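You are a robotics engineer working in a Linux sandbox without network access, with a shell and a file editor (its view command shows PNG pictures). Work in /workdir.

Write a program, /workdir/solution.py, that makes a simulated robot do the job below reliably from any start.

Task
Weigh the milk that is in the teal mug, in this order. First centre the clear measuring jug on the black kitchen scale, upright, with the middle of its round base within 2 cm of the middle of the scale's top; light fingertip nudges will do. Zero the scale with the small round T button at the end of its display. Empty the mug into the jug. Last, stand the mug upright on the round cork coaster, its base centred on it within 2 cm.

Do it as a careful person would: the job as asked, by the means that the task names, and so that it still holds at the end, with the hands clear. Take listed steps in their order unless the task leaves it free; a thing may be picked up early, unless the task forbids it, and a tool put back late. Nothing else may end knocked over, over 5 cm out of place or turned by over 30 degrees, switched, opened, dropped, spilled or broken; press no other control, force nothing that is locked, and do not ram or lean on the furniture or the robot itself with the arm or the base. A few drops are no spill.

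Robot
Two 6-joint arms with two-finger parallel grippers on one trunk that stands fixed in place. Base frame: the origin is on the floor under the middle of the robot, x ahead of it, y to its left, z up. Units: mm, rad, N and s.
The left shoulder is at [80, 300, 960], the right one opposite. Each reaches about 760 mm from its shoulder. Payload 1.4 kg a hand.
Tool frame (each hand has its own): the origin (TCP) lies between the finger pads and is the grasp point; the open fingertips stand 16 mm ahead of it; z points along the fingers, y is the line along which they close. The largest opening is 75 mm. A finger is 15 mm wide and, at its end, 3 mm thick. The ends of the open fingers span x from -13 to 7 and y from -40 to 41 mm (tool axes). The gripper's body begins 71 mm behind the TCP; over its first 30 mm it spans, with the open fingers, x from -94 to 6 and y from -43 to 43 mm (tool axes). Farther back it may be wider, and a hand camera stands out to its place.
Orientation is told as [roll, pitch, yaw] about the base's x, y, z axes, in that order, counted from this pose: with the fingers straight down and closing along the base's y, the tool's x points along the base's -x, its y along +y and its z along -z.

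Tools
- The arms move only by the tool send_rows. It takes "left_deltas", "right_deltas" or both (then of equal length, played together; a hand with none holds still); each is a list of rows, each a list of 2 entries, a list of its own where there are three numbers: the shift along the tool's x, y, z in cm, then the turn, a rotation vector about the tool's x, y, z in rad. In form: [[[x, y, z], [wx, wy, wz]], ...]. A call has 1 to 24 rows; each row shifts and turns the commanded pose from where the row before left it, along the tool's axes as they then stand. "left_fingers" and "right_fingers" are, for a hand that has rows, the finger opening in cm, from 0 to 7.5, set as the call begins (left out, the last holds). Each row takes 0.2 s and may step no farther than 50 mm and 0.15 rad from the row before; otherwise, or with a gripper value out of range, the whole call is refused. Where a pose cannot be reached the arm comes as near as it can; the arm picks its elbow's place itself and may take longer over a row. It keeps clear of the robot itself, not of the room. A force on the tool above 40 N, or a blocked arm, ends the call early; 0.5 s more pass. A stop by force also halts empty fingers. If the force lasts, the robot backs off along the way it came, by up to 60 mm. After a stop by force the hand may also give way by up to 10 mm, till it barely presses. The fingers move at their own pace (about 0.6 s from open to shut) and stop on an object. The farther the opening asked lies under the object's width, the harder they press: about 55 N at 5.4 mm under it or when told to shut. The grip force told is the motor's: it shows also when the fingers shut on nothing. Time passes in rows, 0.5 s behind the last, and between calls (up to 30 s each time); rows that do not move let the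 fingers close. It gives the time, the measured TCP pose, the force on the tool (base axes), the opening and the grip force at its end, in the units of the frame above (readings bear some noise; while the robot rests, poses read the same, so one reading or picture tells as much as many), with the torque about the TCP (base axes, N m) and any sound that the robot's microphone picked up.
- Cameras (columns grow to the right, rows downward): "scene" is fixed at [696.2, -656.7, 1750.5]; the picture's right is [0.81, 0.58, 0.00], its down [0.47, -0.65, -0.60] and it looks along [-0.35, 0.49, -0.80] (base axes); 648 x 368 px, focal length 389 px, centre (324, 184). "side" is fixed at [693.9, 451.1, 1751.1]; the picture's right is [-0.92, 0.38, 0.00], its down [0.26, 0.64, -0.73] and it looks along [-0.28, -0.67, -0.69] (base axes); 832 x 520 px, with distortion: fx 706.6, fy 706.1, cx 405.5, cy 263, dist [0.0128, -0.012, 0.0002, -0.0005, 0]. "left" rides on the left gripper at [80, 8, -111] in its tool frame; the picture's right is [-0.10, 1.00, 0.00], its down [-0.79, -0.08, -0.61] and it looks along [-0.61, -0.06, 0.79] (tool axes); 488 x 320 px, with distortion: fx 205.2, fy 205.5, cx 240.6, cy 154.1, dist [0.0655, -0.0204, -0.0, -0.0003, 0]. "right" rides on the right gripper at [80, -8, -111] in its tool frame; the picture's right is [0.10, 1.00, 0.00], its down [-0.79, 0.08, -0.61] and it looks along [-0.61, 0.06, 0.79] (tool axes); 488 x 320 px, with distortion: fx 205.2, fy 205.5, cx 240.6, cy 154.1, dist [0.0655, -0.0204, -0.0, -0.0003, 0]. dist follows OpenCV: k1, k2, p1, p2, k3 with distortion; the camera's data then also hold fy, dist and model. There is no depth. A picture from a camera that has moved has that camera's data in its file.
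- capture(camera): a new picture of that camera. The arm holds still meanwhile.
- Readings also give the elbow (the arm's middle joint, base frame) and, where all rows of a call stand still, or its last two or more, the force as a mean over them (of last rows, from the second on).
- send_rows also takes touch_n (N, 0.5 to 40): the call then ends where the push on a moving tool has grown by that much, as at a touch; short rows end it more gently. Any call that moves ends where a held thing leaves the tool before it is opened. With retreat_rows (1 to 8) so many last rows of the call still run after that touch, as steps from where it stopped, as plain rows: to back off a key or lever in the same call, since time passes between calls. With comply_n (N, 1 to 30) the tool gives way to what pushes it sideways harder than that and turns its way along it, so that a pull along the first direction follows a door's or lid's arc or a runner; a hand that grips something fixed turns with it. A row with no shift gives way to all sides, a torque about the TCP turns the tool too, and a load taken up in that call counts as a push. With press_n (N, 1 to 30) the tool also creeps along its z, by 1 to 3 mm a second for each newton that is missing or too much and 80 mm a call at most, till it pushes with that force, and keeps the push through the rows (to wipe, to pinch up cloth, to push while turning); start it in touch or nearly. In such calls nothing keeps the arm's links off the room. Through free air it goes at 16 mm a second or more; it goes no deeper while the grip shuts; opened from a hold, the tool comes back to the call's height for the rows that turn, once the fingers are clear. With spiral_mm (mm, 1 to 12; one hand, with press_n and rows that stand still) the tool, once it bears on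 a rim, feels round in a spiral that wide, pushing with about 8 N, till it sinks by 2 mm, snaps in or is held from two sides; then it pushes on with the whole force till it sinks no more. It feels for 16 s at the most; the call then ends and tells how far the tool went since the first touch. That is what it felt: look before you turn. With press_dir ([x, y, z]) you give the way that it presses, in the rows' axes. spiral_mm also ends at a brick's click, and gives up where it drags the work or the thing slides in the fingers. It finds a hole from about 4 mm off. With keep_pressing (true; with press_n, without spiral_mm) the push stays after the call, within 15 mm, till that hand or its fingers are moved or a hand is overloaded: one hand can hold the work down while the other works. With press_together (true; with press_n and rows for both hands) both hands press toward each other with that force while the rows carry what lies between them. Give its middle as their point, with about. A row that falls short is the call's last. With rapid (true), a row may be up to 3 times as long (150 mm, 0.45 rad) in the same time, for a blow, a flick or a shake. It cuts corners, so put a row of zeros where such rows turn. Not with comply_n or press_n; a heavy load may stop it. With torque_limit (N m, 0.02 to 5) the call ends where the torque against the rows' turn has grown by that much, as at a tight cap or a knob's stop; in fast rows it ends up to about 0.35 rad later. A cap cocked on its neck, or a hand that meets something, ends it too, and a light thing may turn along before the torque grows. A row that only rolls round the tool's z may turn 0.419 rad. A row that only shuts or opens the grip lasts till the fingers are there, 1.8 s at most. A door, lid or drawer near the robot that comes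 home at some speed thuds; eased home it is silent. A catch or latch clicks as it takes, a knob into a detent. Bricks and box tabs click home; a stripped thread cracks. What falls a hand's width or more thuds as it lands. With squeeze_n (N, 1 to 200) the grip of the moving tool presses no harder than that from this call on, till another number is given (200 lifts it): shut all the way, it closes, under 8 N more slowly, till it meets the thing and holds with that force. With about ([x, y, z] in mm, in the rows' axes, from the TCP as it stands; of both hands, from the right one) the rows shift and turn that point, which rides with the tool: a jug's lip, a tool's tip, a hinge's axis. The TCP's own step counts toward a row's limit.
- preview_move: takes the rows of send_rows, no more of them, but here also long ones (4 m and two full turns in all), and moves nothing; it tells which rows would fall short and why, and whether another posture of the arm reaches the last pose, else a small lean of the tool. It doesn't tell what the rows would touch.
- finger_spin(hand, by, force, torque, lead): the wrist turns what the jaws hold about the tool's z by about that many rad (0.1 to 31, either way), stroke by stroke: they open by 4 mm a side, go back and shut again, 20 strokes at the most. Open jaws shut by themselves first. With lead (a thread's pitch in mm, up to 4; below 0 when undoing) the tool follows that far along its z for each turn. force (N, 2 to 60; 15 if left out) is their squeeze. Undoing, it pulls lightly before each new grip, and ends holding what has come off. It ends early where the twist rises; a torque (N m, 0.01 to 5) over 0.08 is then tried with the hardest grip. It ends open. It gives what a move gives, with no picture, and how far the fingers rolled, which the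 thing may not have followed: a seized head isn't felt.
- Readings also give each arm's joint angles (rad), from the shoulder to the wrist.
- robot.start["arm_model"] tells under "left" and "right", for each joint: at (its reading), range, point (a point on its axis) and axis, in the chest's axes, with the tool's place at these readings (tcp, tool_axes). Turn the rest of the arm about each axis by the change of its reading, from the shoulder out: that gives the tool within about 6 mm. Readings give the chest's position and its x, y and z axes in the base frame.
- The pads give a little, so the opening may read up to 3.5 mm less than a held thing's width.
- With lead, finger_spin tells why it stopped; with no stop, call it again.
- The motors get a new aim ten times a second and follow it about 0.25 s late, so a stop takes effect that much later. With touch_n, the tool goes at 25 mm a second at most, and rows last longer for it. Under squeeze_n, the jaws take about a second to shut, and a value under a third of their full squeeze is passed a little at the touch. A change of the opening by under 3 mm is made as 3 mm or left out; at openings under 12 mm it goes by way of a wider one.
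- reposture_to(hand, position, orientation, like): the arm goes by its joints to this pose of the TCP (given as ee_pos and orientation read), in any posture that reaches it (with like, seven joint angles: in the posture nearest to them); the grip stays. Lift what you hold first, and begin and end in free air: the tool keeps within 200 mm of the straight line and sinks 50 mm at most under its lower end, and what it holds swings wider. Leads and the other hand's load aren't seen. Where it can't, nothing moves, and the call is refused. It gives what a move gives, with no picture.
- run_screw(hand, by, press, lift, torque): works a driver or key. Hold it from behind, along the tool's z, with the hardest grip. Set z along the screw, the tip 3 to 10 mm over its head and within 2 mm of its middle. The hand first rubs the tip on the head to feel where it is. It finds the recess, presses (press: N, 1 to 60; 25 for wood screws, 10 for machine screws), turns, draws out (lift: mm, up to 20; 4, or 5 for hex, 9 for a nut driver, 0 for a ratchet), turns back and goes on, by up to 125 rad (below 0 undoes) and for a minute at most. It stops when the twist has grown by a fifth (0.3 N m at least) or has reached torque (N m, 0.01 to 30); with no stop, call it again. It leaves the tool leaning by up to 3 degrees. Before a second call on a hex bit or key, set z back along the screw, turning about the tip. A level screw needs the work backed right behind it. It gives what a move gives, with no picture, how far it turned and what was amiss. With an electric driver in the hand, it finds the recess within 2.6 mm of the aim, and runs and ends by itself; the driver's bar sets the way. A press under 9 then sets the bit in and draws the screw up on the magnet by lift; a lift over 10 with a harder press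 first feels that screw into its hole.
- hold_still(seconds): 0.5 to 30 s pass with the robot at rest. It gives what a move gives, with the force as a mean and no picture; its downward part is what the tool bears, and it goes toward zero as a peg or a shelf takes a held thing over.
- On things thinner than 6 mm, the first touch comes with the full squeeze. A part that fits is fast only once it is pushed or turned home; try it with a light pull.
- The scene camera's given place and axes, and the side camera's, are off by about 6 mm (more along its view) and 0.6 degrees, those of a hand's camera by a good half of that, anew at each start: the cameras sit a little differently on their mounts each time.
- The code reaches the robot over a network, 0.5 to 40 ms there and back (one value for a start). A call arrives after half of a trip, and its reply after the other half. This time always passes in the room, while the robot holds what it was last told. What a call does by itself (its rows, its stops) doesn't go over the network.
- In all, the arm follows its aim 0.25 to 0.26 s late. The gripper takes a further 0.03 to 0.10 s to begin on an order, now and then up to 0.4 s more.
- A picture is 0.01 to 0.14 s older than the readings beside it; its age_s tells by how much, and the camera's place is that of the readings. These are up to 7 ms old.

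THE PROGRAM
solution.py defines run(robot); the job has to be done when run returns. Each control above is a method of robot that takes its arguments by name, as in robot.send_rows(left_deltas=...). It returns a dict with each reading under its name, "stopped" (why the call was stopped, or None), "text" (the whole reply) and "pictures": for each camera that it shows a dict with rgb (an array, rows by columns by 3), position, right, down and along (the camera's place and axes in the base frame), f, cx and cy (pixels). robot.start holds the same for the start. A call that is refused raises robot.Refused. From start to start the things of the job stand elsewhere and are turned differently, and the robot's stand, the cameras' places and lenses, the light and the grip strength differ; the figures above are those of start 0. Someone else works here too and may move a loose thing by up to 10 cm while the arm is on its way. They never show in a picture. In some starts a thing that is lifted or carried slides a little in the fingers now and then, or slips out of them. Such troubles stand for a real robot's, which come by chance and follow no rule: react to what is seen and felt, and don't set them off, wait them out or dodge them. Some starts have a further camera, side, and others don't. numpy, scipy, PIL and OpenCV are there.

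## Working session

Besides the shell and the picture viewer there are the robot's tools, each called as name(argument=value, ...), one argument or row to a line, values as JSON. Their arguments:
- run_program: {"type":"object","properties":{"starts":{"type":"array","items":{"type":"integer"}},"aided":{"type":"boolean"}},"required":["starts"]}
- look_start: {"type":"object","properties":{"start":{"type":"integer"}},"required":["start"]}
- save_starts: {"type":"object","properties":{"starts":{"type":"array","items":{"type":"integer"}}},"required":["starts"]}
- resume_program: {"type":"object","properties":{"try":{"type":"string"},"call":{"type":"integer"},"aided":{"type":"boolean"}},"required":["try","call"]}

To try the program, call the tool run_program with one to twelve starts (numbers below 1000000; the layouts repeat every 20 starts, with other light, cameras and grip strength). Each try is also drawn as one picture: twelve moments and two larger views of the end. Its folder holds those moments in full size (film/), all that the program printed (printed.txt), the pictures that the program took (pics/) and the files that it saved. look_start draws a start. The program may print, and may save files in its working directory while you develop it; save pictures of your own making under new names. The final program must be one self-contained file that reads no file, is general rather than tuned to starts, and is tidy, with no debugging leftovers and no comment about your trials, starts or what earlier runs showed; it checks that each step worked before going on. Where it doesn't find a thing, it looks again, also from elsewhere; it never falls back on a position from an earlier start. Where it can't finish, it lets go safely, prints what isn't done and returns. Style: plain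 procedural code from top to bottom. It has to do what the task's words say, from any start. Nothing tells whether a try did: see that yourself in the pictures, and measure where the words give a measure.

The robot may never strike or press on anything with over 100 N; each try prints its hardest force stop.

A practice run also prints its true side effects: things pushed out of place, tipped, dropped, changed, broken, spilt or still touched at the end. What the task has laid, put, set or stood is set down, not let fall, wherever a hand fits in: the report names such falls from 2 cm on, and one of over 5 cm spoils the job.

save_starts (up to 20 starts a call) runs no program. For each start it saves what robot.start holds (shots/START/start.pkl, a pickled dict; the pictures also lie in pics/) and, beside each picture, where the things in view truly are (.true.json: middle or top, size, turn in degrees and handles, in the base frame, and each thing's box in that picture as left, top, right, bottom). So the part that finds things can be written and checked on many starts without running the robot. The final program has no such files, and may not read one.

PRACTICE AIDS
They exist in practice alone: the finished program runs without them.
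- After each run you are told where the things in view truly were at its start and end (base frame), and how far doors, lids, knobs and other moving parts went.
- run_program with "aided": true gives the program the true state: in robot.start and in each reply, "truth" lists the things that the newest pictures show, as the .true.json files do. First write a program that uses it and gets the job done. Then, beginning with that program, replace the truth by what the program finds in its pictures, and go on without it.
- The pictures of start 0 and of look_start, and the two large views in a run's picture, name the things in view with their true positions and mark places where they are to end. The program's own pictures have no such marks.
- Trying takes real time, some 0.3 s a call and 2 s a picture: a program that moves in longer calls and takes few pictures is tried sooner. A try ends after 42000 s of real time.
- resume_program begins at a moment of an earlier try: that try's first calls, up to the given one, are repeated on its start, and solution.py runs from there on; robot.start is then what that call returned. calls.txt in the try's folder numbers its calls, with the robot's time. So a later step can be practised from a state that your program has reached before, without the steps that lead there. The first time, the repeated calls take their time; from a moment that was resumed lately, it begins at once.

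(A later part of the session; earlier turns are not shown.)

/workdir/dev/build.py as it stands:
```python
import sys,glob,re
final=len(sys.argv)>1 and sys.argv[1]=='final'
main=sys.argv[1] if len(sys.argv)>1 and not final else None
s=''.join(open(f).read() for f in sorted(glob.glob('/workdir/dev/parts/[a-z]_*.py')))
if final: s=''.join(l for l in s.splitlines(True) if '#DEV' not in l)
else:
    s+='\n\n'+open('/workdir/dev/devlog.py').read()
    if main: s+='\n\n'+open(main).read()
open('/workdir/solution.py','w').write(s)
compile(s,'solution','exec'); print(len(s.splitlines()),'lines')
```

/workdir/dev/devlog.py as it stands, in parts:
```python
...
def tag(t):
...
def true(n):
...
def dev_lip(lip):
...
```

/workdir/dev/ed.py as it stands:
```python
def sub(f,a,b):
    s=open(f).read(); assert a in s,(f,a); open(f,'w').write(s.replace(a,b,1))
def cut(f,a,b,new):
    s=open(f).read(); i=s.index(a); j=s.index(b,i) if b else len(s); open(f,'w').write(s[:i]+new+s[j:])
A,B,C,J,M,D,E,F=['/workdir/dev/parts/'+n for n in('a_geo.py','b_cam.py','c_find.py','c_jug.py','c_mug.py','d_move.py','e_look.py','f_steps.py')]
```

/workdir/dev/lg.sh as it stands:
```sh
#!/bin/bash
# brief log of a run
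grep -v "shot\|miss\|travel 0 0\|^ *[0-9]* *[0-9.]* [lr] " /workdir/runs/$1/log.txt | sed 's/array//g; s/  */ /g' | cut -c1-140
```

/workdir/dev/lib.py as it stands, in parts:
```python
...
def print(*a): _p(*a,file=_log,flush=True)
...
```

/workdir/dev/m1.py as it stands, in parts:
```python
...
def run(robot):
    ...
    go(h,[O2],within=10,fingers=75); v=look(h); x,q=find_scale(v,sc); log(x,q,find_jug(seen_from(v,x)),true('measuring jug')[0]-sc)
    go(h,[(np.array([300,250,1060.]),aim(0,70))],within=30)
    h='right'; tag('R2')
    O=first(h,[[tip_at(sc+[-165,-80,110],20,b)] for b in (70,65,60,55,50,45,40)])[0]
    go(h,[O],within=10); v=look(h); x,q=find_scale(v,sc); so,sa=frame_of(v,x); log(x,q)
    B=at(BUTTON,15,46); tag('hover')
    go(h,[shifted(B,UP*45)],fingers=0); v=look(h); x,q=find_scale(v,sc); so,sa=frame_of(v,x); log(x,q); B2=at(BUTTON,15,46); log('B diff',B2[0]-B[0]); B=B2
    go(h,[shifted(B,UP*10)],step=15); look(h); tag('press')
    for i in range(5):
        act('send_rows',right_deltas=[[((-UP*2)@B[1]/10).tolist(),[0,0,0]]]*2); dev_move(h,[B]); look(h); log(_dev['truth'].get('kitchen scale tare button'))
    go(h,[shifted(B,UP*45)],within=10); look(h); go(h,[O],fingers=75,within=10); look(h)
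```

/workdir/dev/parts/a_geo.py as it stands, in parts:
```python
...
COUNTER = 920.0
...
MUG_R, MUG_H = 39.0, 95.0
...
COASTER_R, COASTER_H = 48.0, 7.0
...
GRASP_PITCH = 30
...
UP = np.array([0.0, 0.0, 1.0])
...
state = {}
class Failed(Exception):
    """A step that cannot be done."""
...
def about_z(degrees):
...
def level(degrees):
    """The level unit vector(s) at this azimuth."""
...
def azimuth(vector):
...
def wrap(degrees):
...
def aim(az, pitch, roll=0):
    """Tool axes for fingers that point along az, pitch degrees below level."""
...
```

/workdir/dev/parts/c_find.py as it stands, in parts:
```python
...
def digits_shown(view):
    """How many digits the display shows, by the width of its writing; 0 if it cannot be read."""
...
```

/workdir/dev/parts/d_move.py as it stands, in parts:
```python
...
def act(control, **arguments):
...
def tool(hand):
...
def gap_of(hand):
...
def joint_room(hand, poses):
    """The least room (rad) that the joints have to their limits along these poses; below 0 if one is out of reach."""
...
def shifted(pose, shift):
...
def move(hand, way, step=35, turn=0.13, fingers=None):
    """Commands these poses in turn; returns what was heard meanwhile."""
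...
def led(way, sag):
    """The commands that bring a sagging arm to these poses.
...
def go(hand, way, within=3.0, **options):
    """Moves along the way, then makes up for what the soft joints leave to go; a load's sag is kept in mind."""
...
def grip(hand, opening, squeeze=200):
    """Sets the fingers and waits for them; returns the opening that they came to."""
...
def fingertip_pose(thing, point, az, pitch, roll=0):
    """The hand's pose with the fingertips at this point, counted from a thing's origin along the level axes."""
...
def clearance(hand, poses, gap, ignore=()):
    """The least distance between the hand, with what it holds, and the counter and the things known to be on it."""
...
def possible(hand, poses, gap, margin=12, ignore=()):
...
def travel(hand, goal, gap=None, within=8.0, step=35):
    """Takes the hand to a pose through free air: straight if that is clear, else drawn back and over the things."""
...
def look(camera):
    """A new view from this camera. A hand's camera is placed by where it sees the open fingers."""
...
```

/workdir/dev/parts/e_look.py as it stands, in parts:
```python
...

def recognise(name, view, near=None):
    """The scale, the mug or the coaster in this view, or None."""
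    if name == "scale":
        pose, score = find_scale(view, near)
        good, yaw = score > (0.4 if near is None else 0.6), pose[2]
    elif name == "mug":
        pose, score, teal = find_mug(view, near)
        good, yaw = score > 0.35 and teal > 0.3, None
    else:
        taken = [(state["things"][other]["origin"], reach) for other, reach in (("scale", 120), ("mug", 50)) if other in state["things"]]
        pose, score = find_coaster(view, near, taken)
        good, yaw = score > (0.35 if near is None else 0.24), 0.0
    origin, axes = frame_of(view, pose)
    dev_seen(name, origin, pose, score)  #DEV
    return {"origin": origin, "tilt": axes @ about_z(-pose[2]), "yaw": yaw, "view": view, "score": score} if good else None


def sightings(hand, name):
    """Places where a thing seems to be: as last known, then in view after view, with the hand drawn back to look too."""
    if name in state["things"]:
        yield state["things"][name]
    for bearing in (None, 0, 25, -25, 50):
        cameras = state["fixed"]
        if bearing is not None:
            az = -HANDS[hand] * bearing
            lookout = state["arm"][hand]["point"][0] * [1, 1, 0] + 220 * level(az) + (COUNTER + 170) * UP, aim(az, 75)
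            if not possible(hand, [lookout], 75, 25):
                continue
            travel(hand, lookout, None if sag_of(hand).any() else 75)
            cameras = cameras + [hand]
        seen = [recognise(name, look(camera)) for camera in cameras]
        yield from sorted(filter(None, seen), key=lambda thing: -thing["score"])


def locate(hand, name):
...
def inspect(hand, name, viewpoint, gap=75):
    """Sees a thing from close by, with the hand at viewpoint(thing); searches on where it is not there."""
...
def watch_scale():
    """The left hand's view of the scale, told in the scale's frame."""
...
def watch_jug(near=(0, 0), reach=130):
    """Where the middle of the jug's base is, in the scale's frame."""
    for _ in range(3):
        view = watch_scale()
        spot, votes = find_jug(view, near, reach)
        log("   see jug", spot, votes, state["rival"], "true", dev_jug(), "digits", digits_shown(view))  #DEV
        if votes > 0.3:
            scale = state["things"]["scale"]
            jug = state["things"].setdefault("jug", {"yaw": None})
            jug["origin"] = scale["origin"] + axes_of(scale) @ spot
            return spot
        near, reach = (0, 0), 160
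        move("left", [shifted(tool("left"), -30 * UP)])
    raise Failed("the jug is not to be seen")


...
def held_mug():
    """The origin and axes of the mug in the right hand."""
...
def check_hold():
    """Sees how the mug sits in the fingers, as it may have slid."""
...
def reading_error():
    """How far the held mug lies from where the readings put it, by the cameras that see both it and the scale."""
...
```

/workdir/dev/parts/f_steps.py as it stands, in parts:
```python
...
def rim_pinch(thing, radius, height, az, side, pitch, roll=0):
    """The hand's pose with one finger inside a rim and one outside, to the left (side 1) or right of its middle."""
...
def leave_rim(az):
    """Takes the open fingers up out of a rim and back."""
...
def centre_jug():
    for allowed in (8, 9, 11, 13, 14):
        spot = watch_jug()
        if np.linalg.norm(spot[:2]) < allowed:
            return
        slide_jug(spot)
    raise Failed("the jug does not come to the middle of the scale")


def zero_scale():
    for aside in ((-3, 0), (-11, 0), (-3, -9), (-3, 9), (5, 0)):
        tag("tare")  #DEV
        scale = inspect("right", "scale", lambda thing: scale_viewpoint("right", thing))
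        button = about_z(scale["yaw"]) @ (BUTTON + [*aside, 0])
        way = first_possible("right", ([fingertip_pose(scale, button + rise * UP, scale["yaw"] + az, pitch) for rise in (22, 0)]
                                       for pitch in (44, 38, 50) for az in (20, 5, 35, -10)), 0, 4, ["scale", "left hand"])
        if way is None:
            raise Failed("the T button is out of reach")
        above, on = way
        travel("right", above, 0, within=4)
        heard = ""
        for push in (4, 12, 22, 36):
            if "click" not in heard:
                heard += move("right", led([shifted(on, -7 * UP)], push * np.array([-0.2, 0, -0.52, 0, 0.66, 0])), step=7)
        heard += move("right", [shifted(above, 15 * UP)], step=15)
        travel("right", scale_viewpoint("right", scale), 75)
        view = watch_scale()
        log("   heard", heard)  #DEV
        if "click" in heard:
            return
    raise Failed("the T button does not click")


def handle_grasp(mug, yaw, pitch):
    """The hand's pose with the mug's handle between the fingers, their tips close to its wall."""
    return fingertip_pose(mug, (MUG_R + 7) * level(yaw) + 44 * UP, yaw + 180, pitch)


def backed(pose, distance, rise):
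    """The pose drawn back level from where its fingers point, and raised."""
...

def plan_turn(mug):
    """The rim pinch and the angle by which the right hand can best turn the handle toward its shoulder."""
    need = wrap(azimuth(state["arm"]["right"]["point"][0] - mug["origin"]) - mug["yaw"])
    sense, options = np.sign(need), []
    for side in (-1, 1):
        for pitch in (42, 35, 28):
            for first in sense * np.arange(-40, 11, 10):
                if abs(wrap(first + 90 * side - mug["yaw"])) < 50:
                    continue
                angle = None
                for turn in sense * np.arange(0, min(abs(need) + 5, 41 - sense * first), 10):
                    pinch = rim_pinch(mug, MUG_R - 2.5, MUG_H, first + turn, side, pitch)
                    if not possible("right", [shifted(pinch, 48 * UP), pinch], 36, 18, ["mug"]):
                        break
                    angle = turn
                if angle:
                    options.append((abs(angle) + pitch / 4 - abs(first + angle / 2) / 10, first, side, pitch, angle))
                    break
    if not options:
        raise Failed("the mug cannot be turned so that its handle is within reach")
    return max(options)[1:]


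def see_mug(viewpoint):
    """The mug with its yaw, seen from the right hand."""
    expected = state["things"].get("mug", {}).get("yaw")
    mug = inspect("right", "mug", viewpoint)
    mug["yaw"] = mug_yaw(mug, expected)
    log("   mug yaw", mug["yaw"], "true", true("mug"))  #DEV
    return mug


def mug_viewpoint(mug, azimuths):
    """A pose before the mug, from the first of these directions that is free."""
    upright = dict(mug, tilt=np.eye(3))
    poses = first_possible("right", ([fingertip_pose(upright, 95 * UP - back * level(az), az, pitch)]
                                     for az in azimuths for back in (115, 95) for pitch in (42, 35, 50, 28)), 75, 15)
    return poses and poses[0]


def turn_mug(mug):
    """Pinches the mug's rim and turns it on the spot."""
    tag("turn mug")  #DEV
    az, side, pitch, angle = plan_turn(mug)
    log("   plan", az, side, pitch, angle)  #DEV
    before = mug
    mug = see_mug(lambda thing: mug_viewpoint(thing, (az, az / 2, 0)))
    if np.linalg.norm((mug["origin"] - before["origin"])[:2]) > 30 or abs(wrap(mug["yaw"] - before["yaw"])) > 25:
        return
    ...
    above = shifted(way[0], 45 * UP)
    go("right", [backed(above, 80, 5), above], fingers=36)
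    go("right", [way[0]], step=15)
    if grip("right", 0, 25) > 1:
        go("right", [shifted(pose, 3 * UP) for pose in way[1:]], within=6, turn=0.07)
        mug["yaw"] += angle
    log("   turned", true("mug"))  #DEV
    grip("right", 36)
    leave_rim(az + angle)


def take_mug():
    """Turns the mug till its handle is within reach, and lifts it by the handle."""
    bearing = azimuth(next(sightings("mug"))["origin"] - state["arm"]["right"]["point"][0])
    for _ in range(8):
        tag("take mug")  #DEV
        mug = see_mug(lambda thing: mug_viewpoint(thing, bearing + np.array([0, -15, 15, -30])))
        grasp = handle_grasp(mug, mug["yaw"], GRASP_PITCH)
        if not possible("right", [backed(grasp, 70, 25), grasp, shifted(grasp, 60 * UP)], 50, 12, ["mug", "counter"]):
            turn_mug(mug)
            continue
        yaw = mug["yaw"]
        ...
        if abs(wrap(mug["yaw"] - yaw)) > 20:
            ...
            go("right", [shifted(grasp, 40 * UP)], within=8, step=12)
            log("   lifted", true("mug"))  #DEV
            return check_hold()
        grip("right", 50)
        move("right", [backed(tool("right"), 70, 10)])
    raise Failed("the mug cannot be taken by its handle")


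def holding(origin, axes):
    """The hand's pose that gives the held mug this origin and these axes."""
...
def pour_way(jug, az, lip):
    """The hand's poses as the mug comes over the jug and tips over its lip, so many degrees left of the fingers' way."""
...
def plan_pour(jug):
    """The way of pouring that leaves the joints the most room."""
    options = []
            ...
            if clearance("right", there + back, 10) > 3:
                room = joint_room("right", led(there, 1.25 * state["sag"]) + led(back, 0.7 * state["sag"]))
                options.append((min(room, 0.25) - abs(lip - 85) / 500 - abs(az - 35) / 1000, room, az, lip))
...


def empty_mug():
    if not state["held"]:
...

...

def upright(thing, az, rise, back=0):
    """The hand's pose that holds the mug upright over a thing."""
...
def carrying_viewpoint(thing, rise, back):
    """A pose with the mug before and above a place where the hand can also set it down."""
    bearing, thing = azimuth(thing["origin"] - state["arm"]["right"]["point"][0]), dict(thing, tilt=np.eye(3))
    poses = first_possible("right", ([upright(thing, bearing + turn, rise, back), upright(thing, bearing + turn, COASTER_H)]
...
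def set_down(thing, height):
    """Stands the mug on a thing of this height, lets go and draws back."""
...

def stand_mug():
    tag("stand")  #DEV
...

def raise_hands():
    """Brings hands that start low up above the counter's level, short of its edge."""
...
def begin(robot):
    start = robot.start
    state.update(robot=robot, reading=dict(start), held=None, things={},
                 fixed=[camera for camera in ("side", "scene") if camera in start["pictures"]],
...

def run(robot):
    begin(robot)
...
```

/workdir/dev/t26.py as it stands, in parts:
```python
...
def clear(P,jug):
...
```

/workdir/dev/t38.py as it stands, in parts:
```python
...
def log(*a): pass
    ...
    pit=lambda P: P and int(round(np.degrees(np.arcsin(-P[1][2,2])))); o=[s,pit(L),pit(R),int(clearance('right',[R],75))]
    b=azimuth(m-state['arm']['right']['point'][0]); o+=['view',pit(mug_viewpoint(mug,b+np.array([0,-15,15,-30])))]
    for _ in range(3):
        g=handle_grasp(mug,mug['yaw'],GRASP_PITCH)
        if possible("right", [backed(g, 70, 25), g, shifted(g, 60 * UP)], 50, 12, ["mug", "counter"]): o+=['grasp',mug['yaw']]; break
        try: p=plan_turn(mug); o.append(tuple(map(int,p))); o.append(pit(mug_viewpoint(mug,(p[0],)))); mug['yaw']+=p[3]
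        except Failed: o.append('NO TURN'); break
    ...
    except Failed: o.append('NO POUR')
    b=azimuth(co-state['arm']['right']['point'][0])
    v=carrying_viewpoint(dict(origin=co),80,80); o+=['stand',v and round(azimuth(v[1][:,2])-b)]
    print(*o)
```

```bash
cd /workdir/dev && python - <<'EOF'
from ed import *
sub(E,'220 * level(az) + (COUNTER + 170) * UP, aim(az, 75)','220 * level(az) + (COUNTER + 160) * UP, aim(az, 66)')
sub(F,'for allowed in (8, 9, 11, 13, 14):','for allowed in (9, 10, 11, 13, 15):')
cut(F,'''        view = watch_scale()
        log("   heard"''','''def handle_grasp''','''        digits = digits_shown(watch_scale())
        log("   heard", heard, digits)  #DEV
        if digits == 1 or (digits == 0 and "click" in heard):
            return
    raise Failed("the display does not go to zero")


''')
cut(F,'''                if abs(wrap(first + 90''','''                if angle:''','''                angle, ignore = None, ["mug"]
                for turn in sense * np.arange(0, min(abs(need) + 5, 41 - sense * first), 10):
                    pinch = rim_pinch(mug, MUG_R - 2.5, MUG_H, first + turn, side, pitch)
                    if not (possible("right", [shifted(pinch, 48 * UP), pinch], 36, 18, ["mug", "mug handle"])
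                            and (turn or clearance("right", [pinch], 36, ["mug"]) > 3)):
                        break
                    angle = turn
''')
sub(F,'angle, ignore = None, ["mug"]','angle = None')
sub(F,'fingertip_pose(upright, 95 * UP - back * level(az), az, pitch)','fingertip_pose(upright, (MUG_H + 22) * UP - back * level(az), az, pitch)')
cut(F,'''    go("right", [backed(above, 80, 5), above], fingers=36)''','''def take_mug''','''    go("right", [backed(above, 80, 5), above], fingers=36)
    still = recognise("mug", look("right"), mug["origin"])
    if still and np.linalg.norm((still["origin"] - mug["origin"])[:2]) > 18:
        state["things"]["mug"] = still
        return move("right", [backed(above, 100, 10)])
    go("right", [way[0]], step=15)
    if grip("right", 0, 25) > 1:
        move("right", [shifted(pose, 5 * UP) for pose in way[1:]], turn=0.07)
        mug["yaw"] += angle
    log("   turned", true("mug"))  #DEV
    grip("right", 36)
    leave_rim(az + angle)


''')
sub(F,'''    bearing = azimuth(next(sightings("mug"))["origin"] - state["arm"]["right"]["point"][0])
    for _ in range(8):
        tag("take mug")  #DEV
        mug = see_mug(lambda thing: mug_viewpoint(thing, bearing + np.array([0, -15, 15, -30])))
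''','''    for _ in range(8):
        if state["held"]:
            return
        tag("take mug")  #DEV
        mug = see_mug(mug_viewpoint)
''')
sub(F,'50, 12, ["mug", "counter"]):','50, 12, ["mug", "mug handle", "counter"]):')
sub(F,'''            log("   lifted", true("mug"))  #DEV
            return check_hold()
        grip("right", 50)
        move("right", [backed(tool("right"), 70, 10)])
''','''            log("   lifted", true("mug"))  #DEV
            check_hold()
        else:
            grip("right", 50)
            move("right", [backed(tool("right"), 70, 10)])
''')
sub(F,'''def mug_viewpoint(mug, azimuths):
    """A pose before the mug, from the first of these directions that is free."""
    upright = dict(mug, tilt=np.eye(3))
''','''def mug_viewpoint(mug, preferred=()):
    """A free pose before the mug, from a preferred direction or else from about the shoulder's."""
    upright, azimuths = dict(mug, tilt=np.eye(3)), [*preferred, *(bearing_of(mug) + np.array([0, -15, 15, -30]))]
''')
sub(F,'mug_viewpoint(thing, (az, az / 2, 0))','mug_viewpoint(thing, (az, az / 2))')
sub(F,'need = wrap(azimuth(state["arm"]["right"]["point"][0] - mug["origin"]) - mug["yaw"])','need = wrap(bearing_of(mug) + 180 - mug["yaw"])')
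sub(F,'bearing, thing = azimuth(thing["origin"] - state["arm"]["right"]["point"][0]), dict(thing, tilt=np.eye(3))','bearing, thing = bearing_of(thing), dict(thing, tilt=np.eye(3))')
sub(E,'def recognise','''def bearing_of(thing):
    """The azimuth at which a thing lies from the right shoulder."""
    return azimuth(thing["origin"] - state["arm"]["right"]["point"][0])


def recognise''')
sub(F,'''room = joint_room("right", led(there''','''room = joint_room("right", led(there''')
cut(F,'def empty_mug','def upright','''def pour():
    """Tips the held mug over the jug, waits for it to drain, and brings it back upright."""
    tag("pour")  #DEV
    jug = state["things"]["jug"]
    az, lip = plan_pour(jug["origin"])
    travel("right", pour_way(jug["origin"], az, lip)[0], step=20)
    check_hold()
    go("right", pour_way(jug["origin"], az, lip)[1:2], within=8, step=15, turn=0.07)
    error = reading_error()
    watch_jug()
    way = pour_way(jug["origin"] - error, az, lip)
    log("   error", error), dev_lip(lip)  #DEV
    go("right", way[2:3], within=5, step=12, turn=0.05)
    dev_lip(lip)  #DEV
    move("right", [led([pose], share * state["sag"])[0] for pose, share in zip(way[3:], (1, 0.85, 0.65, 0.6))], step=15, turn=0.05)
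    dev_lip(lip)  #DEV
    state["sag"] *= 0.6
    act("hold_still", seconds=3)
    state["emptied"] = True
    look(state["fixed"][0]), dev_lip(lip)  #DEV
    go("right", way[-2:2:-1] + way[:1], within=10, step=20, turn=0.11)


def empty_mug():
    if not state["emptied"]:
        take_mug()
        if jug_is_off():
            put_back()
            centre_jug()
            zero_scale()
            take_mug()
        pour()
    if digits_shown(watch_scale()) == 1:
        raise Failed("the scale shows no milk in the jug")


''')
sub(F,'''def zero_scale''','''def jug_is_off():
    return np.linalg.norm(watch_jug()[:2]) > 15


def zero_scale''')
cut(F,'def stand_mug','def raise_hands','''def put_back():
    """Stands the held mug where it was taken from."""
    pose = carrying_viewpoint(state["home"], 45, 0)
    if pose is None:
        raise Failed("the mug cannot be put back")
    travel("right", pose, step=20)
    set_down(state["home"], 0)


def stand_mug():
    for allowed in (14, 16, 18):
        tag("stand")  #DEV
        take_mug()
        check_hold()
        inspect("right", "coaster", lambda thing: carrying_viewpoint(thing, 65, 65), None)
        check_hold()
        coaster = inspect("right", "coaster", lambda thing: carrying_viewpoint(thing, 48, 30), None)
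        set_down(coaster, COASTER_H)
        az = azimuth(tool("right")[1][:, 2])
        mug = inspect("right", "mug", lambda thing: backed(handle_grasp(dict(thing, tilt=np.eye(3)), az + 180, GRASP_PITCH), 80, 45))
        log("   mug - coaster", mug["origin"] - coaster["origin"], true("mug") and true("mug")[0] - true("coaster")[0])  #DEV
        if np.linalg.norm((mug["origin"] - coaster["origin"])[:2]) < allowed:
            return move("right", [backed(tool("right"), 70, 60)])
    raise Failed("the mug does not come to the middle of the coaster")


def keep_jug_centred():
    if jug_is_off():
        centre_jug()


def recover():
    """Frees the right hand after a stop. A mug that it still holds is raised and brought upright."""
    az = azimuth(tool("right")[1][:, 2])
    if state["held"] and gap_of("right") < 3:
        state["things"]["mug"] = {"origin": held_mug()[0] * [1, 1, 0] + COUNTER * UP, "tilt": np.eye(3), "yaw": az + 180}
        state["held"] = None
    if state["held"]:
        go("right", [holding(held_mug()[0] + 40 * UP, about_z(az + 180))], within=10, step=20, turn=0.1)
    else:
        grip("right", max(40, min(75, gap_of("right"))))
        leave_rim(az)


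def carry_out(step):
    """Runs a step, and runs it anew where a move is stopped or the mug slips."""
    for _ in range(4):
        try:
            return step()
        except Stopped as trouble:
            print(f"Trying again: {trouble}.")
            recover()
    raise Failed("the arm keeps being stopped")


def let_go():
    """Stands the mug back on the counter if it is in the hand; else lifts the hand clear."""
    try:
        if state["held"]:
            put_back()
        else:
            recover()
    except (Failed, state["robot"].Refused) as trouble:
        print(f"The right hand stays where it is: {trouble}.")


''')
sub(F,'held=None, things={},','held=None, emptied=False, things={},')
cut(F,'def run(robot)',None,'''def survey():
    raise_hands()
    for hand, name in (("left", "scale"), ("right", "mug"), ("right", "coaster")):
        locate(hand, name)


def run(robot):
    begin(robot)
    steps = [("find the things", survey), ("centre the jug on the scale", centre_jug), ("zero the scale", zero_scale),
             ("empty the mug into the jug", empty_mug), ("stand the mug on the coaster", stand_mug),
             ("check that the jug is still centred", keep_jug_centred)]
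    try:
        while steps:
            carry_out(steps[0][1])
            del steps[0]
    except (Failed, robot.Refused) as trouble:
        print(f"Not done: {'; '.join(name for name, _ in steps)} ({trouble}).")
        let_go()
''')
s=open('t38.py').read()
s=s.replace("mug_viewpoint(mug,b+np.array([0,-15,15,-30]))","mug_viewpoint(mug)").replace('["mug", "counter"]','["mug","mug handle", "counter"]').replace("dict(origin=co),80,80","dict(origin=co),65,65").replace("mug['yaw']+=p[3]","mug['yaw']+=p[3]-np.sign(p[3])*4").replace("range(3)","range(5)").replace("    b=azimuth(co-","    state['sag']*=.6; b=azimuth(co-")
open('t38.py','w').write(s)
EOF
OMP_NUM_THREADS=1 python t38.py; python build.py
```

```text
0 48 60 79 view 42 (-30, 1, 28, 70) 42 grasp 156.0 pour 60 90 0.17 16 stand 0
1 48 60 79 view 42 (-40, 1, 42, 80) 42 grasp 166.0 pour 60 90 0.17 16 stand 0
2 48 60 79 view 42 (-40, -1, 42, 80) 42 grasp 166.0 pour 60 90 0.17 16 stand 0
3 48 60 79 view 42 (-40, 1, 42, 80) 42 grasp 166.0 pour 50 90 0.15 16 stand 0
4 48 60 79 view 42 (-40, 1, 28, 80) 42 grasp 166.0 pour 60 90 0.17 16 stand 0
5 48 60 79 view 42 (-40, 1, 42, 70) 42 grasp 156.0 pour 50 90 0.18 16 stand 0
6 48 60 79 view 42 (-40, 1, 28, 80) 42 grasp 166.0 pour 30 105 0.17 15 stand 0
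7 48 60 79 view 42 (-40, 1, 42, 80) 42 grasp 166.0 pour 50 90 0.12 16 stand 0
8 48 60 79 view 42 (-40, -1, 35, 80) 42 grasp 166.0 pour 70 90 0.23 16 stand 0
9 48 60 79 view 42 (-40, 1, 42, 80) 42 grasp 166.0 pour 60 90 0.17 16 stand 0
10 48 60 79 view 42 (-40, -1, 28, 40) 42 (-10, 1, 28, 40) 42 grasp 162.0 pour 30 105 0.17 15 stand 0
11 48 60 79 view 42 (-40, 1, 35, 80) 42 grasp 166.0 pour 60 90 0.17 16 stand 0
12 48 60 79 view 42 (-40, 1, 42, 80) 42 grasp 166.0 pour 60 90 0.17 16 stand 0
13 48 60 79 view 42 (-30, 1, 28, 70) 42 grasp 156.0 pour 60 90 0.17 16 stand 0
14 48 60 79 view 42 (-40, 1, 35, 80) 42 grasp 166.0 pour 60 90 0.17 16 stand 0
15 48 60 79 view 42 (-40, 1, 42, 70) 42 grasp 156.0 pour 50 90 0.18 16 stand 0
16 48 60 79 view 42 (-40, 1, 42, 80) 42 grasp 166.0 pour 70 90 0.23 16 stand 0
17 48 60 79 view 42 (-40, 1, 35, 80) 42 grasp 166.0 pour 60 90 0.17 16 stand 0
18 48 60 79 view 42 (-40, 1, 42, 80) 42 grasp 166.0 pour 60 90 0.2 16 stand 0
19 48 60 79 view 42 (-40, 1, 42, 80) 42 grasp 166.0 pour 60 90 0.17 16 stand 0
1337 lines
```

```bash
cd /workdir/dev && python - <<'EOF'
from ed import *
cut(F,'def plan_turn','def see_mug','''def plan_turn(mug):
    """The rim pinch and the angle by which the right hand can best turn the handle toward its shoulder."""
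    need = wrap(bearing_of(mug) + 180 - mug["yaw"])
    sense, options = np.sign(need), []
    for side in (-1, 1):
        for pitch in (42, 35, 28):
            for first in sense * np.arange(-40, 11, 10):
                turns = sense * np.arange(0, min(abs(need) + 5, 41 - sense * first), 10)
                pinches = [rim_pinch(mug, MUG_R - 2.5, MUG_H, first + turn, side, pitch) for turn in turns]
                angle, room = 0, clearance("right", pinches[:1], 36, ["mug"])
                for turn, pinch in zip(turns, pinches):
                    if not possible("right", [shifted(pinch, 48 * UP), pinch], 36, 18, ["mug", "mug handle"]):
                        break
                    angle = turn
                if angle and room > 3:
                    merit = abs(angle) + pitch / 4 - abs(first + angle / 2) / 10 + 2.5 * min(room, 18)
                    options.append((merit, first, side, pitch, angle))
                    if room > 18:
                        break
    if not options:
        raise Failed("the mug cannot be turned so that its handle is within reach")
    return max(options)[1:]


''')
EOF
OMP_NUM_THREADS=1 python t38.py | cut -d' ' -f1,7-; python build.py
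```

```text
0 (-40, -1, 28, 60) 42 grasp 146.0 pour 60 90 0.17 16 stand 0
1 (-40, 1, 42, 80) 42 grasp 166.0 pour 60 90 0.17 16 stand 0
2 (-40, -1, 42, 80) 42 grasp 166.0 pour 60 90 0.17 16 stand 0
3 (-40, 1, 42, 80) 42 grasp 166.0 pour 50 90 0.15 16 stand 0
4 (-40, -1, 28, 70) 42 grasp 156.0 pour 60 90 0.17 16 stand 0
5 (-40, 1, 42, 70) 42 grasp 156.0 pour 50 90 0.18 16 stand 0
6 (-40, -1, 28, 70) 42 grasp 156.0 pour 30 105 0.17 15 stand 0
7 (-40, 1, 42, 80) 42 grasp 166.0 pour 50 90 0.12 16 stand 0
8 (-40, -1, 35, 80) 42 grasp 166.0 pour 70 90 0.23 16 stand 0
9 (-40, 1, 42, 80) 42 grasp 166.0 pour 60 90 0.17 16 stand 0
10 (-40, -1, 28, 40) 42 (-40, -1, 28, 40) 42 grasp 162.0 pour 30 105 0.17 15 stand 0
11 (-40, -1, 28, 80) 42 grasp 166.0 pour 60 90 0.17 16 stand 0
12 (-40, 1, 42, 80) 42 grasp 166.0 pour 60 90 0.17 16 stand 0
13 (-40, -1, 28, 70) 42 grasp 156.0 pour 60 90 0.17 16 stand 0
14 (-40, -1, 28, 80) 42 grasp 166.0 pour 60 90 0.17 16 stand 0
15 (-40, 1, 42, 70) 42 grasp 156.0 pour 50 90 0.18 16 stand 0
16 (-40, 1, 42, 80) 42 grasp 166.0 pour 70 90 0.23 16 stand 0
17 (-40, -1, 35, 80) 42 grasp 166.0 pour 60 90 0.17 16 stand 0
18 (-40, 1, 42, 80) 42 grasp 166.0 pour 60 90 0.2 16 stand 0
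19 (-40, 1, 42, 80) 42 grasp 166.0 pour 60 90 0.17 16 stand 0
1339 lines
```

run_program(
  starts=[1,23,26,30,35,12],
  aided=true,
)

```text
start 1: the program ran to its end; ended at 284 s after 204 calls; force stops 0; side effects: none; picture: runs/012_start1/film.png
truly, at the start (base frame, mm): measuring jug middle [538.0, -80.0, 1010.0], turned 90.0 degrees; kitchen scale middle [500.0, -50.0, 929.0], turned -90.0 degrees; kitchen scale tare button middle [414.0, -105.0, 939.0], slid to -0.0 (shut 0.0, open 2.0); mug middle [516.0, -273.0, 968.0], turned 90.0 degrees; coaster middle [478.0, -481.0, 923.0], turned 88.0 degrees; jerky pouch middle [465.0, -705.0, 1020.0], turned -180.0 degrees; mints pouch middle [450.0, -750.0, 1017.0], turned -180.0 degrees; wooden catch-all bowl middle [465.0, -750.0, 970.0], turned 90.0 degrees; baking cabinet drawer middle [582.0, 385.0, 774.0], slid to 0.0 (shut 0.0, open 385.0); trail mix pouch middle [485.0, -795.0, 1035.0], turned -180.0 degrees; linen cabinet top drawer middle [582.0, -460.0, 774.0], slid to 0.0 (shut 0.0, open 385.0); sponge middle [660.0, 60.0, 934.0]
truly, at the end (base frame, mm): measuring jug middle [496.0, -33.0, 1010.0], turned 101.0 degrees; kitchen scale middle [500.0, -50.0, 929.0], turned -90.0 degrees; kitchen scale tare button middle [414.0, -105.0, 939.0], slid to -0.0 (shut 0.0, open 2.0); mug middle [483.0, -285.0, 968.0], turned -178.0 degrees; coaster middle [473.0, -484.0, 923.0], turned 83.0 degrees; sponge middle [660.0, 60.0, 934.0]; bowl middle [750.0, -180.0, 951.0], turned 90.0 degrees; jerky pouch middle [465.0, -705.0, 1020.0], turned -180.0 degrees
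truly, parts that move: kitchen scale tare button slides from 0 (shut) to 2 (open) mm: -0 at the start, -0 to 0.9 on the way, -0 at the end; baking cabinet drawer slides from 0 (shut) to 385 (open) mm: 0 at the start, 0 to 0 on the way, 0 at the end; linen cabinet top drawer slides from 0 (shut) to 385 (open) mm: 0 at the start, 0 to 0 on the way, 0 at the end
Not done: stand the mug on the coaster; check that the jug is still centred (the coaster is not to be found within reach).

start 23: the program ran to its end; ended at 128 s after 101 calls; force stops 0; side effects: none; picture: runs/012_start23/film.png
truly, at the start (base frame, mm): measuring jug middle [588.0, -130.0, 1010.0], turned 90.0 degrees; kitchen scale middle [550.0, -100.0, 929.0], turned -90.0 degrees; kitchen scale tare button middle [464.0, -155.0, 939.0], slid to -0.0 (shut 0.0, open 2.0); mug middle [533.0, -301.0, 968.0], turned 90.0 degrees; coaster middle [434.0, -539.0, 923.0], turned -17.0 degrees; baking cabinet drawer middle [632.0, 335.0, 774.0], slid to 0.0 (shut 0.0, open 385.0); linen cabinet top drawer middle [632.0, -510.0, 774.0], slid to 0.0 (shut 0.0, open 385.0)
truly, at the end (base frame, mm): measuring jug middle [548.0, -84.0, 1010.0], turned 96.0 degrees; kitchen scale middle [550.0, -100.0, 929.0], turned -90.0 degrees; kitchen scale tare button middle [464.0, -155.0, 939.0], slid to -0.0 (shut 0.0, open 2.0); mug middle [420.0, -532.0, 975.0], turned 148.0 degrees; coaster middle [434.0, -539.0, 923.0], turned -17.0 degrees; sponge middle [710.0, 10.0, 934.0]; jerky pouch middle [515.0, -755.0, 1020.0], turned -180.0 degrees; mints pouch middle [500.0, -800.0, 1017.0], turned -180.0 degrees
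truly, parts that move: kitchen scale tare button slides from 0 (shut) to 2 (open) mm: -0 at the start, -0 to 0.6 on the way, -0 at the end; baking cabinet drawer slides from 0 (shut) to 385 (open) mm: 0 at the start, 0 to 0 on the way, 0 at the end; linen cabinet top drawer slides from 0 (shut) to 385 (open) mm: 0 at the start, 0 to 0 on the way, 0 at the end

start 26: the program ran to its end; ended at 142 s after 132 calls; force stops 0; side effects: none; picture: runs/012_start26/film.png
truly, at the start (base frame, mm): measuring jug middle [688.0, -30.0, 1010.0], turned 90.0 degrees; kitchen scale middle [650.0, 0.0, 929.0], turned -90.0 degrees; kitchen scale tare button middle [564.0, -55.0, 939.0], slid to -0.0 (shut 0.0, open 2.0); mug middle [630.0, -314.0, 968.0], turned 90.0 degrees; coaster middle [509.0, -360.0, 923.0], turned 5.0 degrees; baking cabinet drawer middle [732.0, 435.0, 774.0], slid to 0.0 (shut 0.0, open 385.0)
truly, at the end (base frame, mm): measuring jug middle [658.0, 18.0, 1010.0], turned 70.0 degrees; kitchen scale middle [650.0, 0.0, 929.0], turned -90.0 degrees; kitchen scale tare button middle [564.0, -55.0, 939.0], slid to -0.0 (shut 0.0, open 2.0); mug middle [630.0, -314.0, 968.0], turned 90.0 degrees; coaster middle [509.0, -360.0, 923.0], turned 5.0 degrees; sponge middle [810.0, 110.0, 934.0]
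truly, parts that move: kitchen scale tare button slides from 0 (shut) to 2 (open) mm: -0 at the start, -0 to 0.7 on the way, -0 at the end; baking cabinet drawer slides from 0 (shut) to 385 (open) mm: 0 at the start, 0 to 0 on the way, 0 at the end; linen cabinet top drawer slides from 0 (shut) to 385 (open) mm: 0 at the start, 0 to 0 on the way, 0 at the end
Not done: empty the mug into the jug; stand the mug on the coaster; check that the jug is still centred (the mug cannot be taken by its handle).

start 30: the program ran to its end; ended at 86 s after 69 calls; force stops 0; side effects: none; picture: runs/012_start30/film.png
truly, at the start (base frame, mm): measuring jug middle [688.0, -30.0, 1010.0], turned 90.0 degrees; kitchen scale middle [650.0, 0.0, 929.0], turned -90.0 degrees; kitchen scale tare button middle [564.0, -55.0, 939.0], slid to -0.0 (shut 0.0, open 2.0); mug middle [700.0, -359.0, 968.0], turned 90.0 degrees; coaster middle [523.0, -317.0, 923.0], turned 133.0 degrees; linen cabinet top drawer middle [732.0, -410.0, 774.0], slid to 0.0 (shut 0.0, open 385.0); baking cabinet drawer middle [732.0, 435.0, 774.0], slid to 0.0 (shut 0.0, open 385.0); jerky pouch middle [615.0, -655.0, 1020.0], turned -180.0 degrees
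truly, at the end (base frame, mm): measuring jug middle [653.0, 14.0, 1010.0], turned 73.0 degrees; kitchen scale middle [650.0, 0.0, 929.0], turned -90.0 degrees; kitchen scale tare button middle [564.0, -55.0, 939.0], slid to -0.0 (shut 0.0, open 2.0); mug middle [695.0, -354.0, 968.0], turned 122.0 degrees; coaster middle [523.0, -317.0, 923.0], turned 133.0 degrees; jerky pouch middle [615.0, -655.0, 1020.0], turned -180.0 degrees; mints pouch middle [600.0, -700.0, 1017.0], turned -180.0 degrees; wooden catch-all bowl middle [615.0, -700.0, 970.0], turned 90.0 degrees; linen cabinet top drawer middle [732.0, -410.0, 774.0], slid to 0.0 (shut 0.0, open 385.0); trail mix pouch middle [635.0, -745.0, 1035.0], turned -180.0 degrees; sponge middle [810.0, 110.0, 934.0]; candle lid middle [910.0, -645.0, 1028.0], turned -170.0 degrees; jar candle middle [910.0, -645.0, 973.0], turned -170.0 degrees; bowl middle [900.0, -130.0, 951.0], turned 90.0 degrees
truly, parts that move: kitchen scale tare button slides from 0 (shut) to 2 (open) mm: -0 at the start, -0 to 0.7 on the way, -0 at the end; linen cabinet top drawer slides from 0 (shut) to 385 (open) mm: 0 at the start, 0 to 0 on the way, 0 at the end; baking cabinet drawer slides from 0 (shut) to 385 (open) mm: 0 at the start, 0 to 0 on the way, 0 at the end
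Not done: empty the mug into the jug; stand the mug on the coaster; check that the jug is still centred (the mug cannot be turned so that its handle is within reach).

start 35: the program ran to its end; ended at 171 s after 128 calls; force stops 0; side effects: none; picture: runs/012_start35/film.png
truly, at the start (base frame, mm): measuring jug middle [538.0, -180.0, 1010.0], turned 90.0 degrees; kitchen scale middle [500.0, -150.0, 929.0], turned -90.0 degrees; kitchen scale tare button middle [414.0, -205.0, 939.0], slid to -0.0 (shut 0.0, open 2.0); mug middle [540.0, -464.0, 968.0], turned 90.0 degrees; coaster middle [396.0, -468.0, 923.0], turned -121.0 degrees; baking cabinet drawer middle [582.0, 285.0, 774.0], slid to 0.0 (shut 0.0, open 385.0); jerky pouch middle [465.0, -805.0, 1020.0], turned -180.0 degrees; mints pouch middle [450.0, -850.0, 1017.0], turned -180.0 degrees; linen cabinet top drawer middle [582.0, -560.0, 774.0], slid to 0.0 (shut 0.0, open 385.0)
truly, at the end (base frame, mm): measuring jug middle [497.0, -136.0, 1010.0], turned 100.0 degrees; kitchen scale middle [500.0, -150.0, 929.0], turned -90.0 degrees; kitchen scale tare button middle [414.0, -205.0, 939.0], slid to -0.0 (shut 0.0, open 2.0); mug middle [374.0, -455.0, 975.0], turned 153.0 degrees; coaster middle [396.0, -468.0, 923.0], turned -121.0 degrees; sponge middle [660.0, -40.0, 934.0]
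truly, parts that move: kitchen scale tare button slides from 0 (shut) to 2 (open) mm: -0 at the start, -0 to 1.3 on the way, -0 at the end; baking cabinet drawer slides from 0 (shut) to 385 (open) mm: 0 at the start, 0 to 0 on the way, 0 at the end; linen cabinet top drawer slides from 0 (shut) to 385 (open) mm: 0 at the start, 0 to 0 on the way, 0 at the end

start 12: the program ran to its end; ended at 165 s after 139 calls; force stops 0; side effects: spilled 6 ml or g; something was spilt; picture: runs/012_start12/film.png
truly, at the start (base frame, mm): measuring jug middle [538.0, -80.0, 1010.0], turned 90.0 degrees; kitchen scale middle [500.0, -50.0, 929.0], turned -90.0 degrees; kitchen scale tare button middle [414.0, -105.0, 939.0], slid to -0.0 (shut 0.0, open 2.0); mug middle [536.0, -385.0, 968.0], turned 90.0 degrees; coaster middle [464.0, -541.0, 923.0], turned 103.0 degrees; jerky pouch middle [465.0, -705.0, 1020.0], turned -180.0 degrees; mints pouch middle [450.0, -750.0, 1017.0], turned -180.0 degrees; wooden catch-all bowl middle [465.0, -750.0, 970.0], turned 90.0 degrees; baking cabinet drawer middle [582.0, 385.0, 774.0], slid to 0.0 (shut 0.0, open 385.0); trail mix pouch middle [485.0, -795.0, 1035.0], turned -180.0 degrees; linen cabinet top drawer middle [582.0, -460.0, 774.0], slid to 0.0 (shut 0.0, open 385.0); sponge middle [660.0, 60.0, 934.0]
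truly, at the end (base frame, mm): measuring jug middle [495.0, -33.0, 1010.0], turned 105.0 degrees; kitchen scale middle [500.0, -50.0, 929.0], turned -90.0 degrees; kitchen scale tare button middle [414.0, -105.0, 939.0], slid to -0.0 (shut 0.0, open 2.0); mug middle [442.0, -528.0, 974.0], turned 147.0 degrees; coaster middle [464.0, -541.0, 923.0], turned 103.0 degrees; jerky pouch middle [465.0, -705.0, 1020.0], turned -180.0 degrees; sponge middle [660.0, 60.0, 934.0]; mints pouch middle [450.0, -750.0, 1017.0], turned -180.0 degrees; wooden catch-all bowl middle [465.0, -750.0, 970.0], turned 90.0 degrees; trail mix pouch middle [485.0, -795.0, 1035.0], turned -180.0 degrees
truly, parts that move: kitchen scale tare button slides from 0 (shut) to 2 (open) mm: -0 at the start, -0 to -0 on the way, -0 at the end; baking cabinet drawer slides from 0 (shut) to 385 (open) mm: 0 at the start, 0 to 0 on the way, 0 at the end; linen cabinet top drawer slides from 0 (shut) to 385 (open) mm: 0 at the start, 0 to 0 on the way, 0 at the end
Trying again: the right arm was stopped: stopped in row 9 (right hand): the held thing left the tool; the commanded pose is now the measured one.
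```

```bash
cd /workdir/dev && ./lg.sh 012_start12 | cut -c1-150
```

```text
 see scale [512.5 -24.3 124.6 -0.1 0. 0. ] 0.32 -true [12.5 25.8 -0.1]
 see scale [502.7 -58. 0.3 -0.5 -0. -0. ] 0.92 -true [ 2.8 -8. -0.5]
 see mug [ 553.2 -425.5 0. -0. -0. -0. ] 0.95 -true [ 17.3 -21. -0. ]
 see mug [ 537.4 -409. 0. 0.1 -0. 0. ] 0.92 -true [ 1.4 -4.5 0.1]
 see coaster [ 479.6 -563.3 -0. -0.1 0. -0. ] 0.47 -true [ 15.6 -22.3 -0.1]
 see coaster [ 468.4 -547. -0.1 -0. -0. -0. ] 0.57 -true [ 4.4 -6. -0. ]
 see scale [505. -49.5 3.3 9.3 -4.9 0.7] 0.95 -true [ 3.2 -12.3 16.7]
 see jug [ 39.2 -46.8 18. ] 0.66 0.39 true (([ 38., -45.]), 90.0, 0) digits 3
## slide jug call 8
 fixed [516.6 -67.6 0.3 0. -0. 0. ] 0.85
 fixed [503.2 -58.2 0.3 -0.2 0. -0. ] 0.88
 see scale [504.4 -38.8 2.5 1.7 -1.3 -1.8] 0.92 -true [8.9 7.9 4.7]
 jug yaw 94.33 az 45 pitch 44.61
 see scale [505. -49.2 3.5 8.8 -4.9 0.6] 0.93 -true [ 3.5 -12.1 16.5]
 see jug [ 39.5 -47.8 18. ] 0.64 0.41 true (([ 38., -45.]), 90.0, 0) digits 3
 see scale [505.3 -49.1 3.4 8.5 -5. 0.6] 0.92 -true [ 3.8 -12.3 16.5]
 see jug [ 52. -32.8 18. ] 0.63 0.45 true (([ 49.4, -30.3]), 107.0, 1) digits 3
 see scale [505.2 -49.6 3.6 7.7 -4.9 0.4] 0.93 -true [ 4.3 -12.5 16.2]
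 see jug [-4.2 -3.2 18. ] 0.5 0.14 true (([-4.9, -2.4]), 106.0, 1) digits 2
 see scale [505.3 -49.2 3.5 7.8 -5. 0.4] 0.93 -true [ 4.2 -12.4 16.2]
 see jug [ 0.6 -0.9 18. ] 0.49 0.19 true (([-0.9, 1.6]), 106.0, 1) digits 3
 see scale [505.2 -49.2 3.3 8. -5.1 0.5] 0.95 -true [ 3.8 -12.6 16.3]
 see jug [-1. 1. 18.] 0.52 0.35 true (([-1.1, 2.5]), 105.0, 0) digits 3
## tare call 33
 see scale [504.8 -40.8 2.4 1.3 -0.9 -1.7] 0.91 -true [9.1 7. 4.8]
 !! None [('heard', 'click')]
 see scale [504.7 -49.1 3.2 8.8 -4.9 0.5] 0.96 -true [ 3.3 -12.1 16.7]
 heard click 1
## take mug call 40
 see mug [ 527.8 -402.6 -0. 3.2 -3.5 -3.7] 0.87 -true [-0.1 -5.6 10.7]
 handle 94 0.58 expected None
 mug yaw 94.0 true (([ 536. , -404.5, 920. ]), 90.0, 0)
## turn mug call 42
 plan -40.0 -1 42 70.0
 see mug [ 533.9 -399.8 0. 3.8 -2.3 -1.6] 0.82 -true [ 1.8 -0.7 9.4]
 handle 93 0.58 expected 94.0
 mug yaw 93.0 true (([ 536. , -404.5, 920. ]), 90.0, 0)
 see mug [ 617.4 -468.7 0. -0.7 -1. 3.3] 0.45 -true [ 73. -66.7 -5.6]
## take mug call 49
 see mug [ 528.1 -404.9 0. 6.9 -3.1 -3.4] 0.73 -true [-1. -6.8 8.2]
 see mug [ 527. -400.3 -0. 2.2 -3.5 -3.7] 0.87 -true [-0.5 -3.7 10.9]
 handle 95 0.55 expected None
 mug yaw 95.0 true (([ 536. , -404.5, 920. ]), 90.0, 0)
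## turn mug call 53
 plan -40.0 -1 42 70.0
 see mug [ 535.8 -400.5 0. 3.6 -2.6 -1.1] 0.83 -true [ 2.4 -2. 8.8]
 handle 92 0.57 expected 95.0
 mug yaw 92.0 true (([ 536. , -404.5, 920. ]), 90.0, 0)
 see mug [ 530.1 -403.7 -0. 8.6 -2.4 0.3] 0.47 -true [-6.7 -4.8 7.5]
 turned (([ 540.9, -398.8, 919. ]), 150.0, 1)
## take mug call 67
 see mug [ 531.2 -397. -0. 3.5 -1.6 -3.3] 0.73 -true [-3.1 -0.9 10.8]
 handle 0 0.0 expected 162.0
 handle side 0.97 0.84 152 0.43
 mug yaw 152.0 true (([ 541.9, -399.8, 920. ]), 150.0, 0)
 see mug [ 541.7 -398.7 0. 7.5 -1.4 -0.4] 0.77 -true [ 0.4 -1. 9.7]
 handle 0 0.0 expected 152.0
 handle side 0.9 0.81 150 0.42
 mug yaw 150.0 true (([ 541.9, -399.8, 920. ]), 150.0, 0)
 at handle (([ 541.9, -399.8, 920. ]), 150.0, 0)
 lifted (([ 536.9, -398.8, 919. ]), 150.0, 4)
 mug offset [ 2.5 1.3 0. -28.5 -1.7 -5.5] 0.67 0.56
 see scale [505.3 -48.7 3.4 8.7 -4.9 0.5] 0.95 -true [ 3.9 -11.6 16.5]
 see jug [ 0. 0.8 18. ] 0.52 0.36 true (([-1.1, 2.5]), 105.0, 0) digits 1
## pour call 80
 pour [11.8 15.3 60. 90. ]
 !! stopped in row 9 (right hand): the held thing left the tool; the commanded pose is now the measured one []
## take mug call 84
 see mug [ 491.2 -276.6 0. 0.8 2.5 -2.6] 0.3 -true [39.6 7. 29.9]
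 see mug [ 477.7 -311.8 0. -0.1 0. 0. ] 0.43 -true [ 20.2 -33.8 25.9]
 see mug [ 403.1 -281.3 0. -0. 0. 0. ] 0.37 -true [-54.4 -3.3 26. ]
 see mug [ 518.6 -256.2 0. -2.8 -6.7 6.9] 0.32 -true [43.1 4.4 -0.2]
 see mug [ 559.3 -270.4 -0. -8.6 5.8 7.8] 0.6 -true [ 80. 23.6 -16.1]
 see mug [ 489.6 -250.9 0. 5.8 -6.9 -4.1] 0.82 -true [ 3. -6.4 11.7]
 handle 0 0.0 expected 210.68
 handle side 0.93 0.77 204 0.17
 mug yaw 204.0 true (([ 494.2, -257. , 920. ]), -159.0, 0)
 see mug [ 495.1 -258.6 0. 5.1 -2.4 -1.5] 0.75 -true [ 2. -4.8 6. ]
 handle 0 0.0 expected 204.0
 handle side 0.93 0.76 201 0.52
 mug yaw 201.0 true (([ 495.3, -257.3, 920. ]), -160.0, 0)
 at handle (([ 495.3, -257.3, 920. ]), -160.0, 0)
 lifted (([ 487.2, -259. , 945. ]), -159.0, 4)
 mug offset [ 3.7 -0. -0. -1.4 -0.8 -1.1] 0.68 0.52
 see scale [505.4 -48.4 3.5 8.3 -5. 0.5] 0.97 -true [ 4. -11.6 16.4]
 see jug [ 0. 0.8 18. ] 0.53 0.36 true (([-1.1, 2.5]), 105.0, 0) digits 1
## pour call 107
 pour [10.1 13.6 60. 90. ]
 travel 60 0
 mug offset [ 0.9 -0.4 -0. -1.6 0.4 0.8] 0.7 0.64
 see scale [505.5 -48.5 3.5 8.2 -5. 0.5] 0.95 -true [ 4.2 -11.6 16.4]
 fixed [516.3 -67.6 0.3 0. -0. -0. ] 0.85
 fixed [502.7 -57.9 0.4 -0.3 -0. -0. ] 0.81
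 mug offset [ 5.7 4.6 -0. 9.4 0.1 -0.7] 0.55 0.54
 error [-3.4 -4.4 10.1]
 mug offset [ 1.2 8.6 0. 12.3 -1.5 -0.5] 1.0 0.72
 error [ 0.9 -1.8 14.4]
 mug offset [ 4.3 11.2 -0. 5.4 -2.2 -0.5] 0.95 0.99
 error [ 3.8 -7.5 9.5]
 see scale [505.6 -48.5 3.6 7.9 -5.1 0.5] 0.95 -true [ 4.4 -11.7 16.3]
 see jug [-1. 1. 18.] 0.51 0.37 true (([-1.1, 2.5]), 105.0, 0) digits 1
 error [ 3.3 -7.4 10. ]
 true lip [ 29.9 -25.8 103.3] tilt 26 true-believed [-1.2 -0.2 -8.7] jug true-believed [ -4.6 11.7 -16.1]
 true lip [ 10.9 -10.1 64.9] tilt 41 true-believed [ 1. -1.3 -10.9] jug true-believed [ -4.6 11.7 -16.1]
 true lip [ 2. 1. 20.5] tilt 109 true-believed [ 7. 1.1 -9.4] jug true-believed [ -4.6 11.7 -16.1]
 true lip [ 2. 0.9 19.5] tilt 109 true-believed [ 7.1 1.1 -9.9] jug true-believed [ -4.6 11.7 -16.1]
 see scale [505.4 -48.1 3.6 7.9 -5.2 0.4] 0.91 -true [ 4.2 -11.7 16.5]
## stand call 125
 mug offset [-0.1 -1. 0. -0.3 -0.4 0.7] 0.7 0.62
 travel 0 40
 see coaster [ 460.3 -542.2 0. 10.3 -2.2 1.2] 0.4 -true [-6.1 -5.4 10.5]
 mug offset [-5.1 2.6 -0. 0.1 0.9 -1.3] 0.62 0.51
 see coaster [ 460.2 -539.6 -0.1 6.5 -4.2 0.2] 0.5 -true [-4.1 -6.8 9.7]
 over (([ 458.4, -538.6, 947. ]), 147.0, 2) (([ 464., -541., 920.]), 103.0, 0)
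 on (([ 458.4, -538.6, 926. ]), 147.0, 1)
 left (([ 458.4, -538.6, 927. ]), 147.0, 0)
 see mug [ 450.4 -534.5 -0. 11.5 -3.6 -0.3] 0.77 -true [-7.4 -1.9 9.4]
 mug - coaster [-9. 7.2 6.7] [-5.6 2.4 7. ]
 see scale [506. -48.6 3.6 7.9 -5. 0.5] 0.93 -true [ 4.8 -11.8 16.3]
 see jug [-0.2 1. 18. ] 0.5 0.36 true (([-1.1, 2.5]), 105.0, 0) digits 3
```

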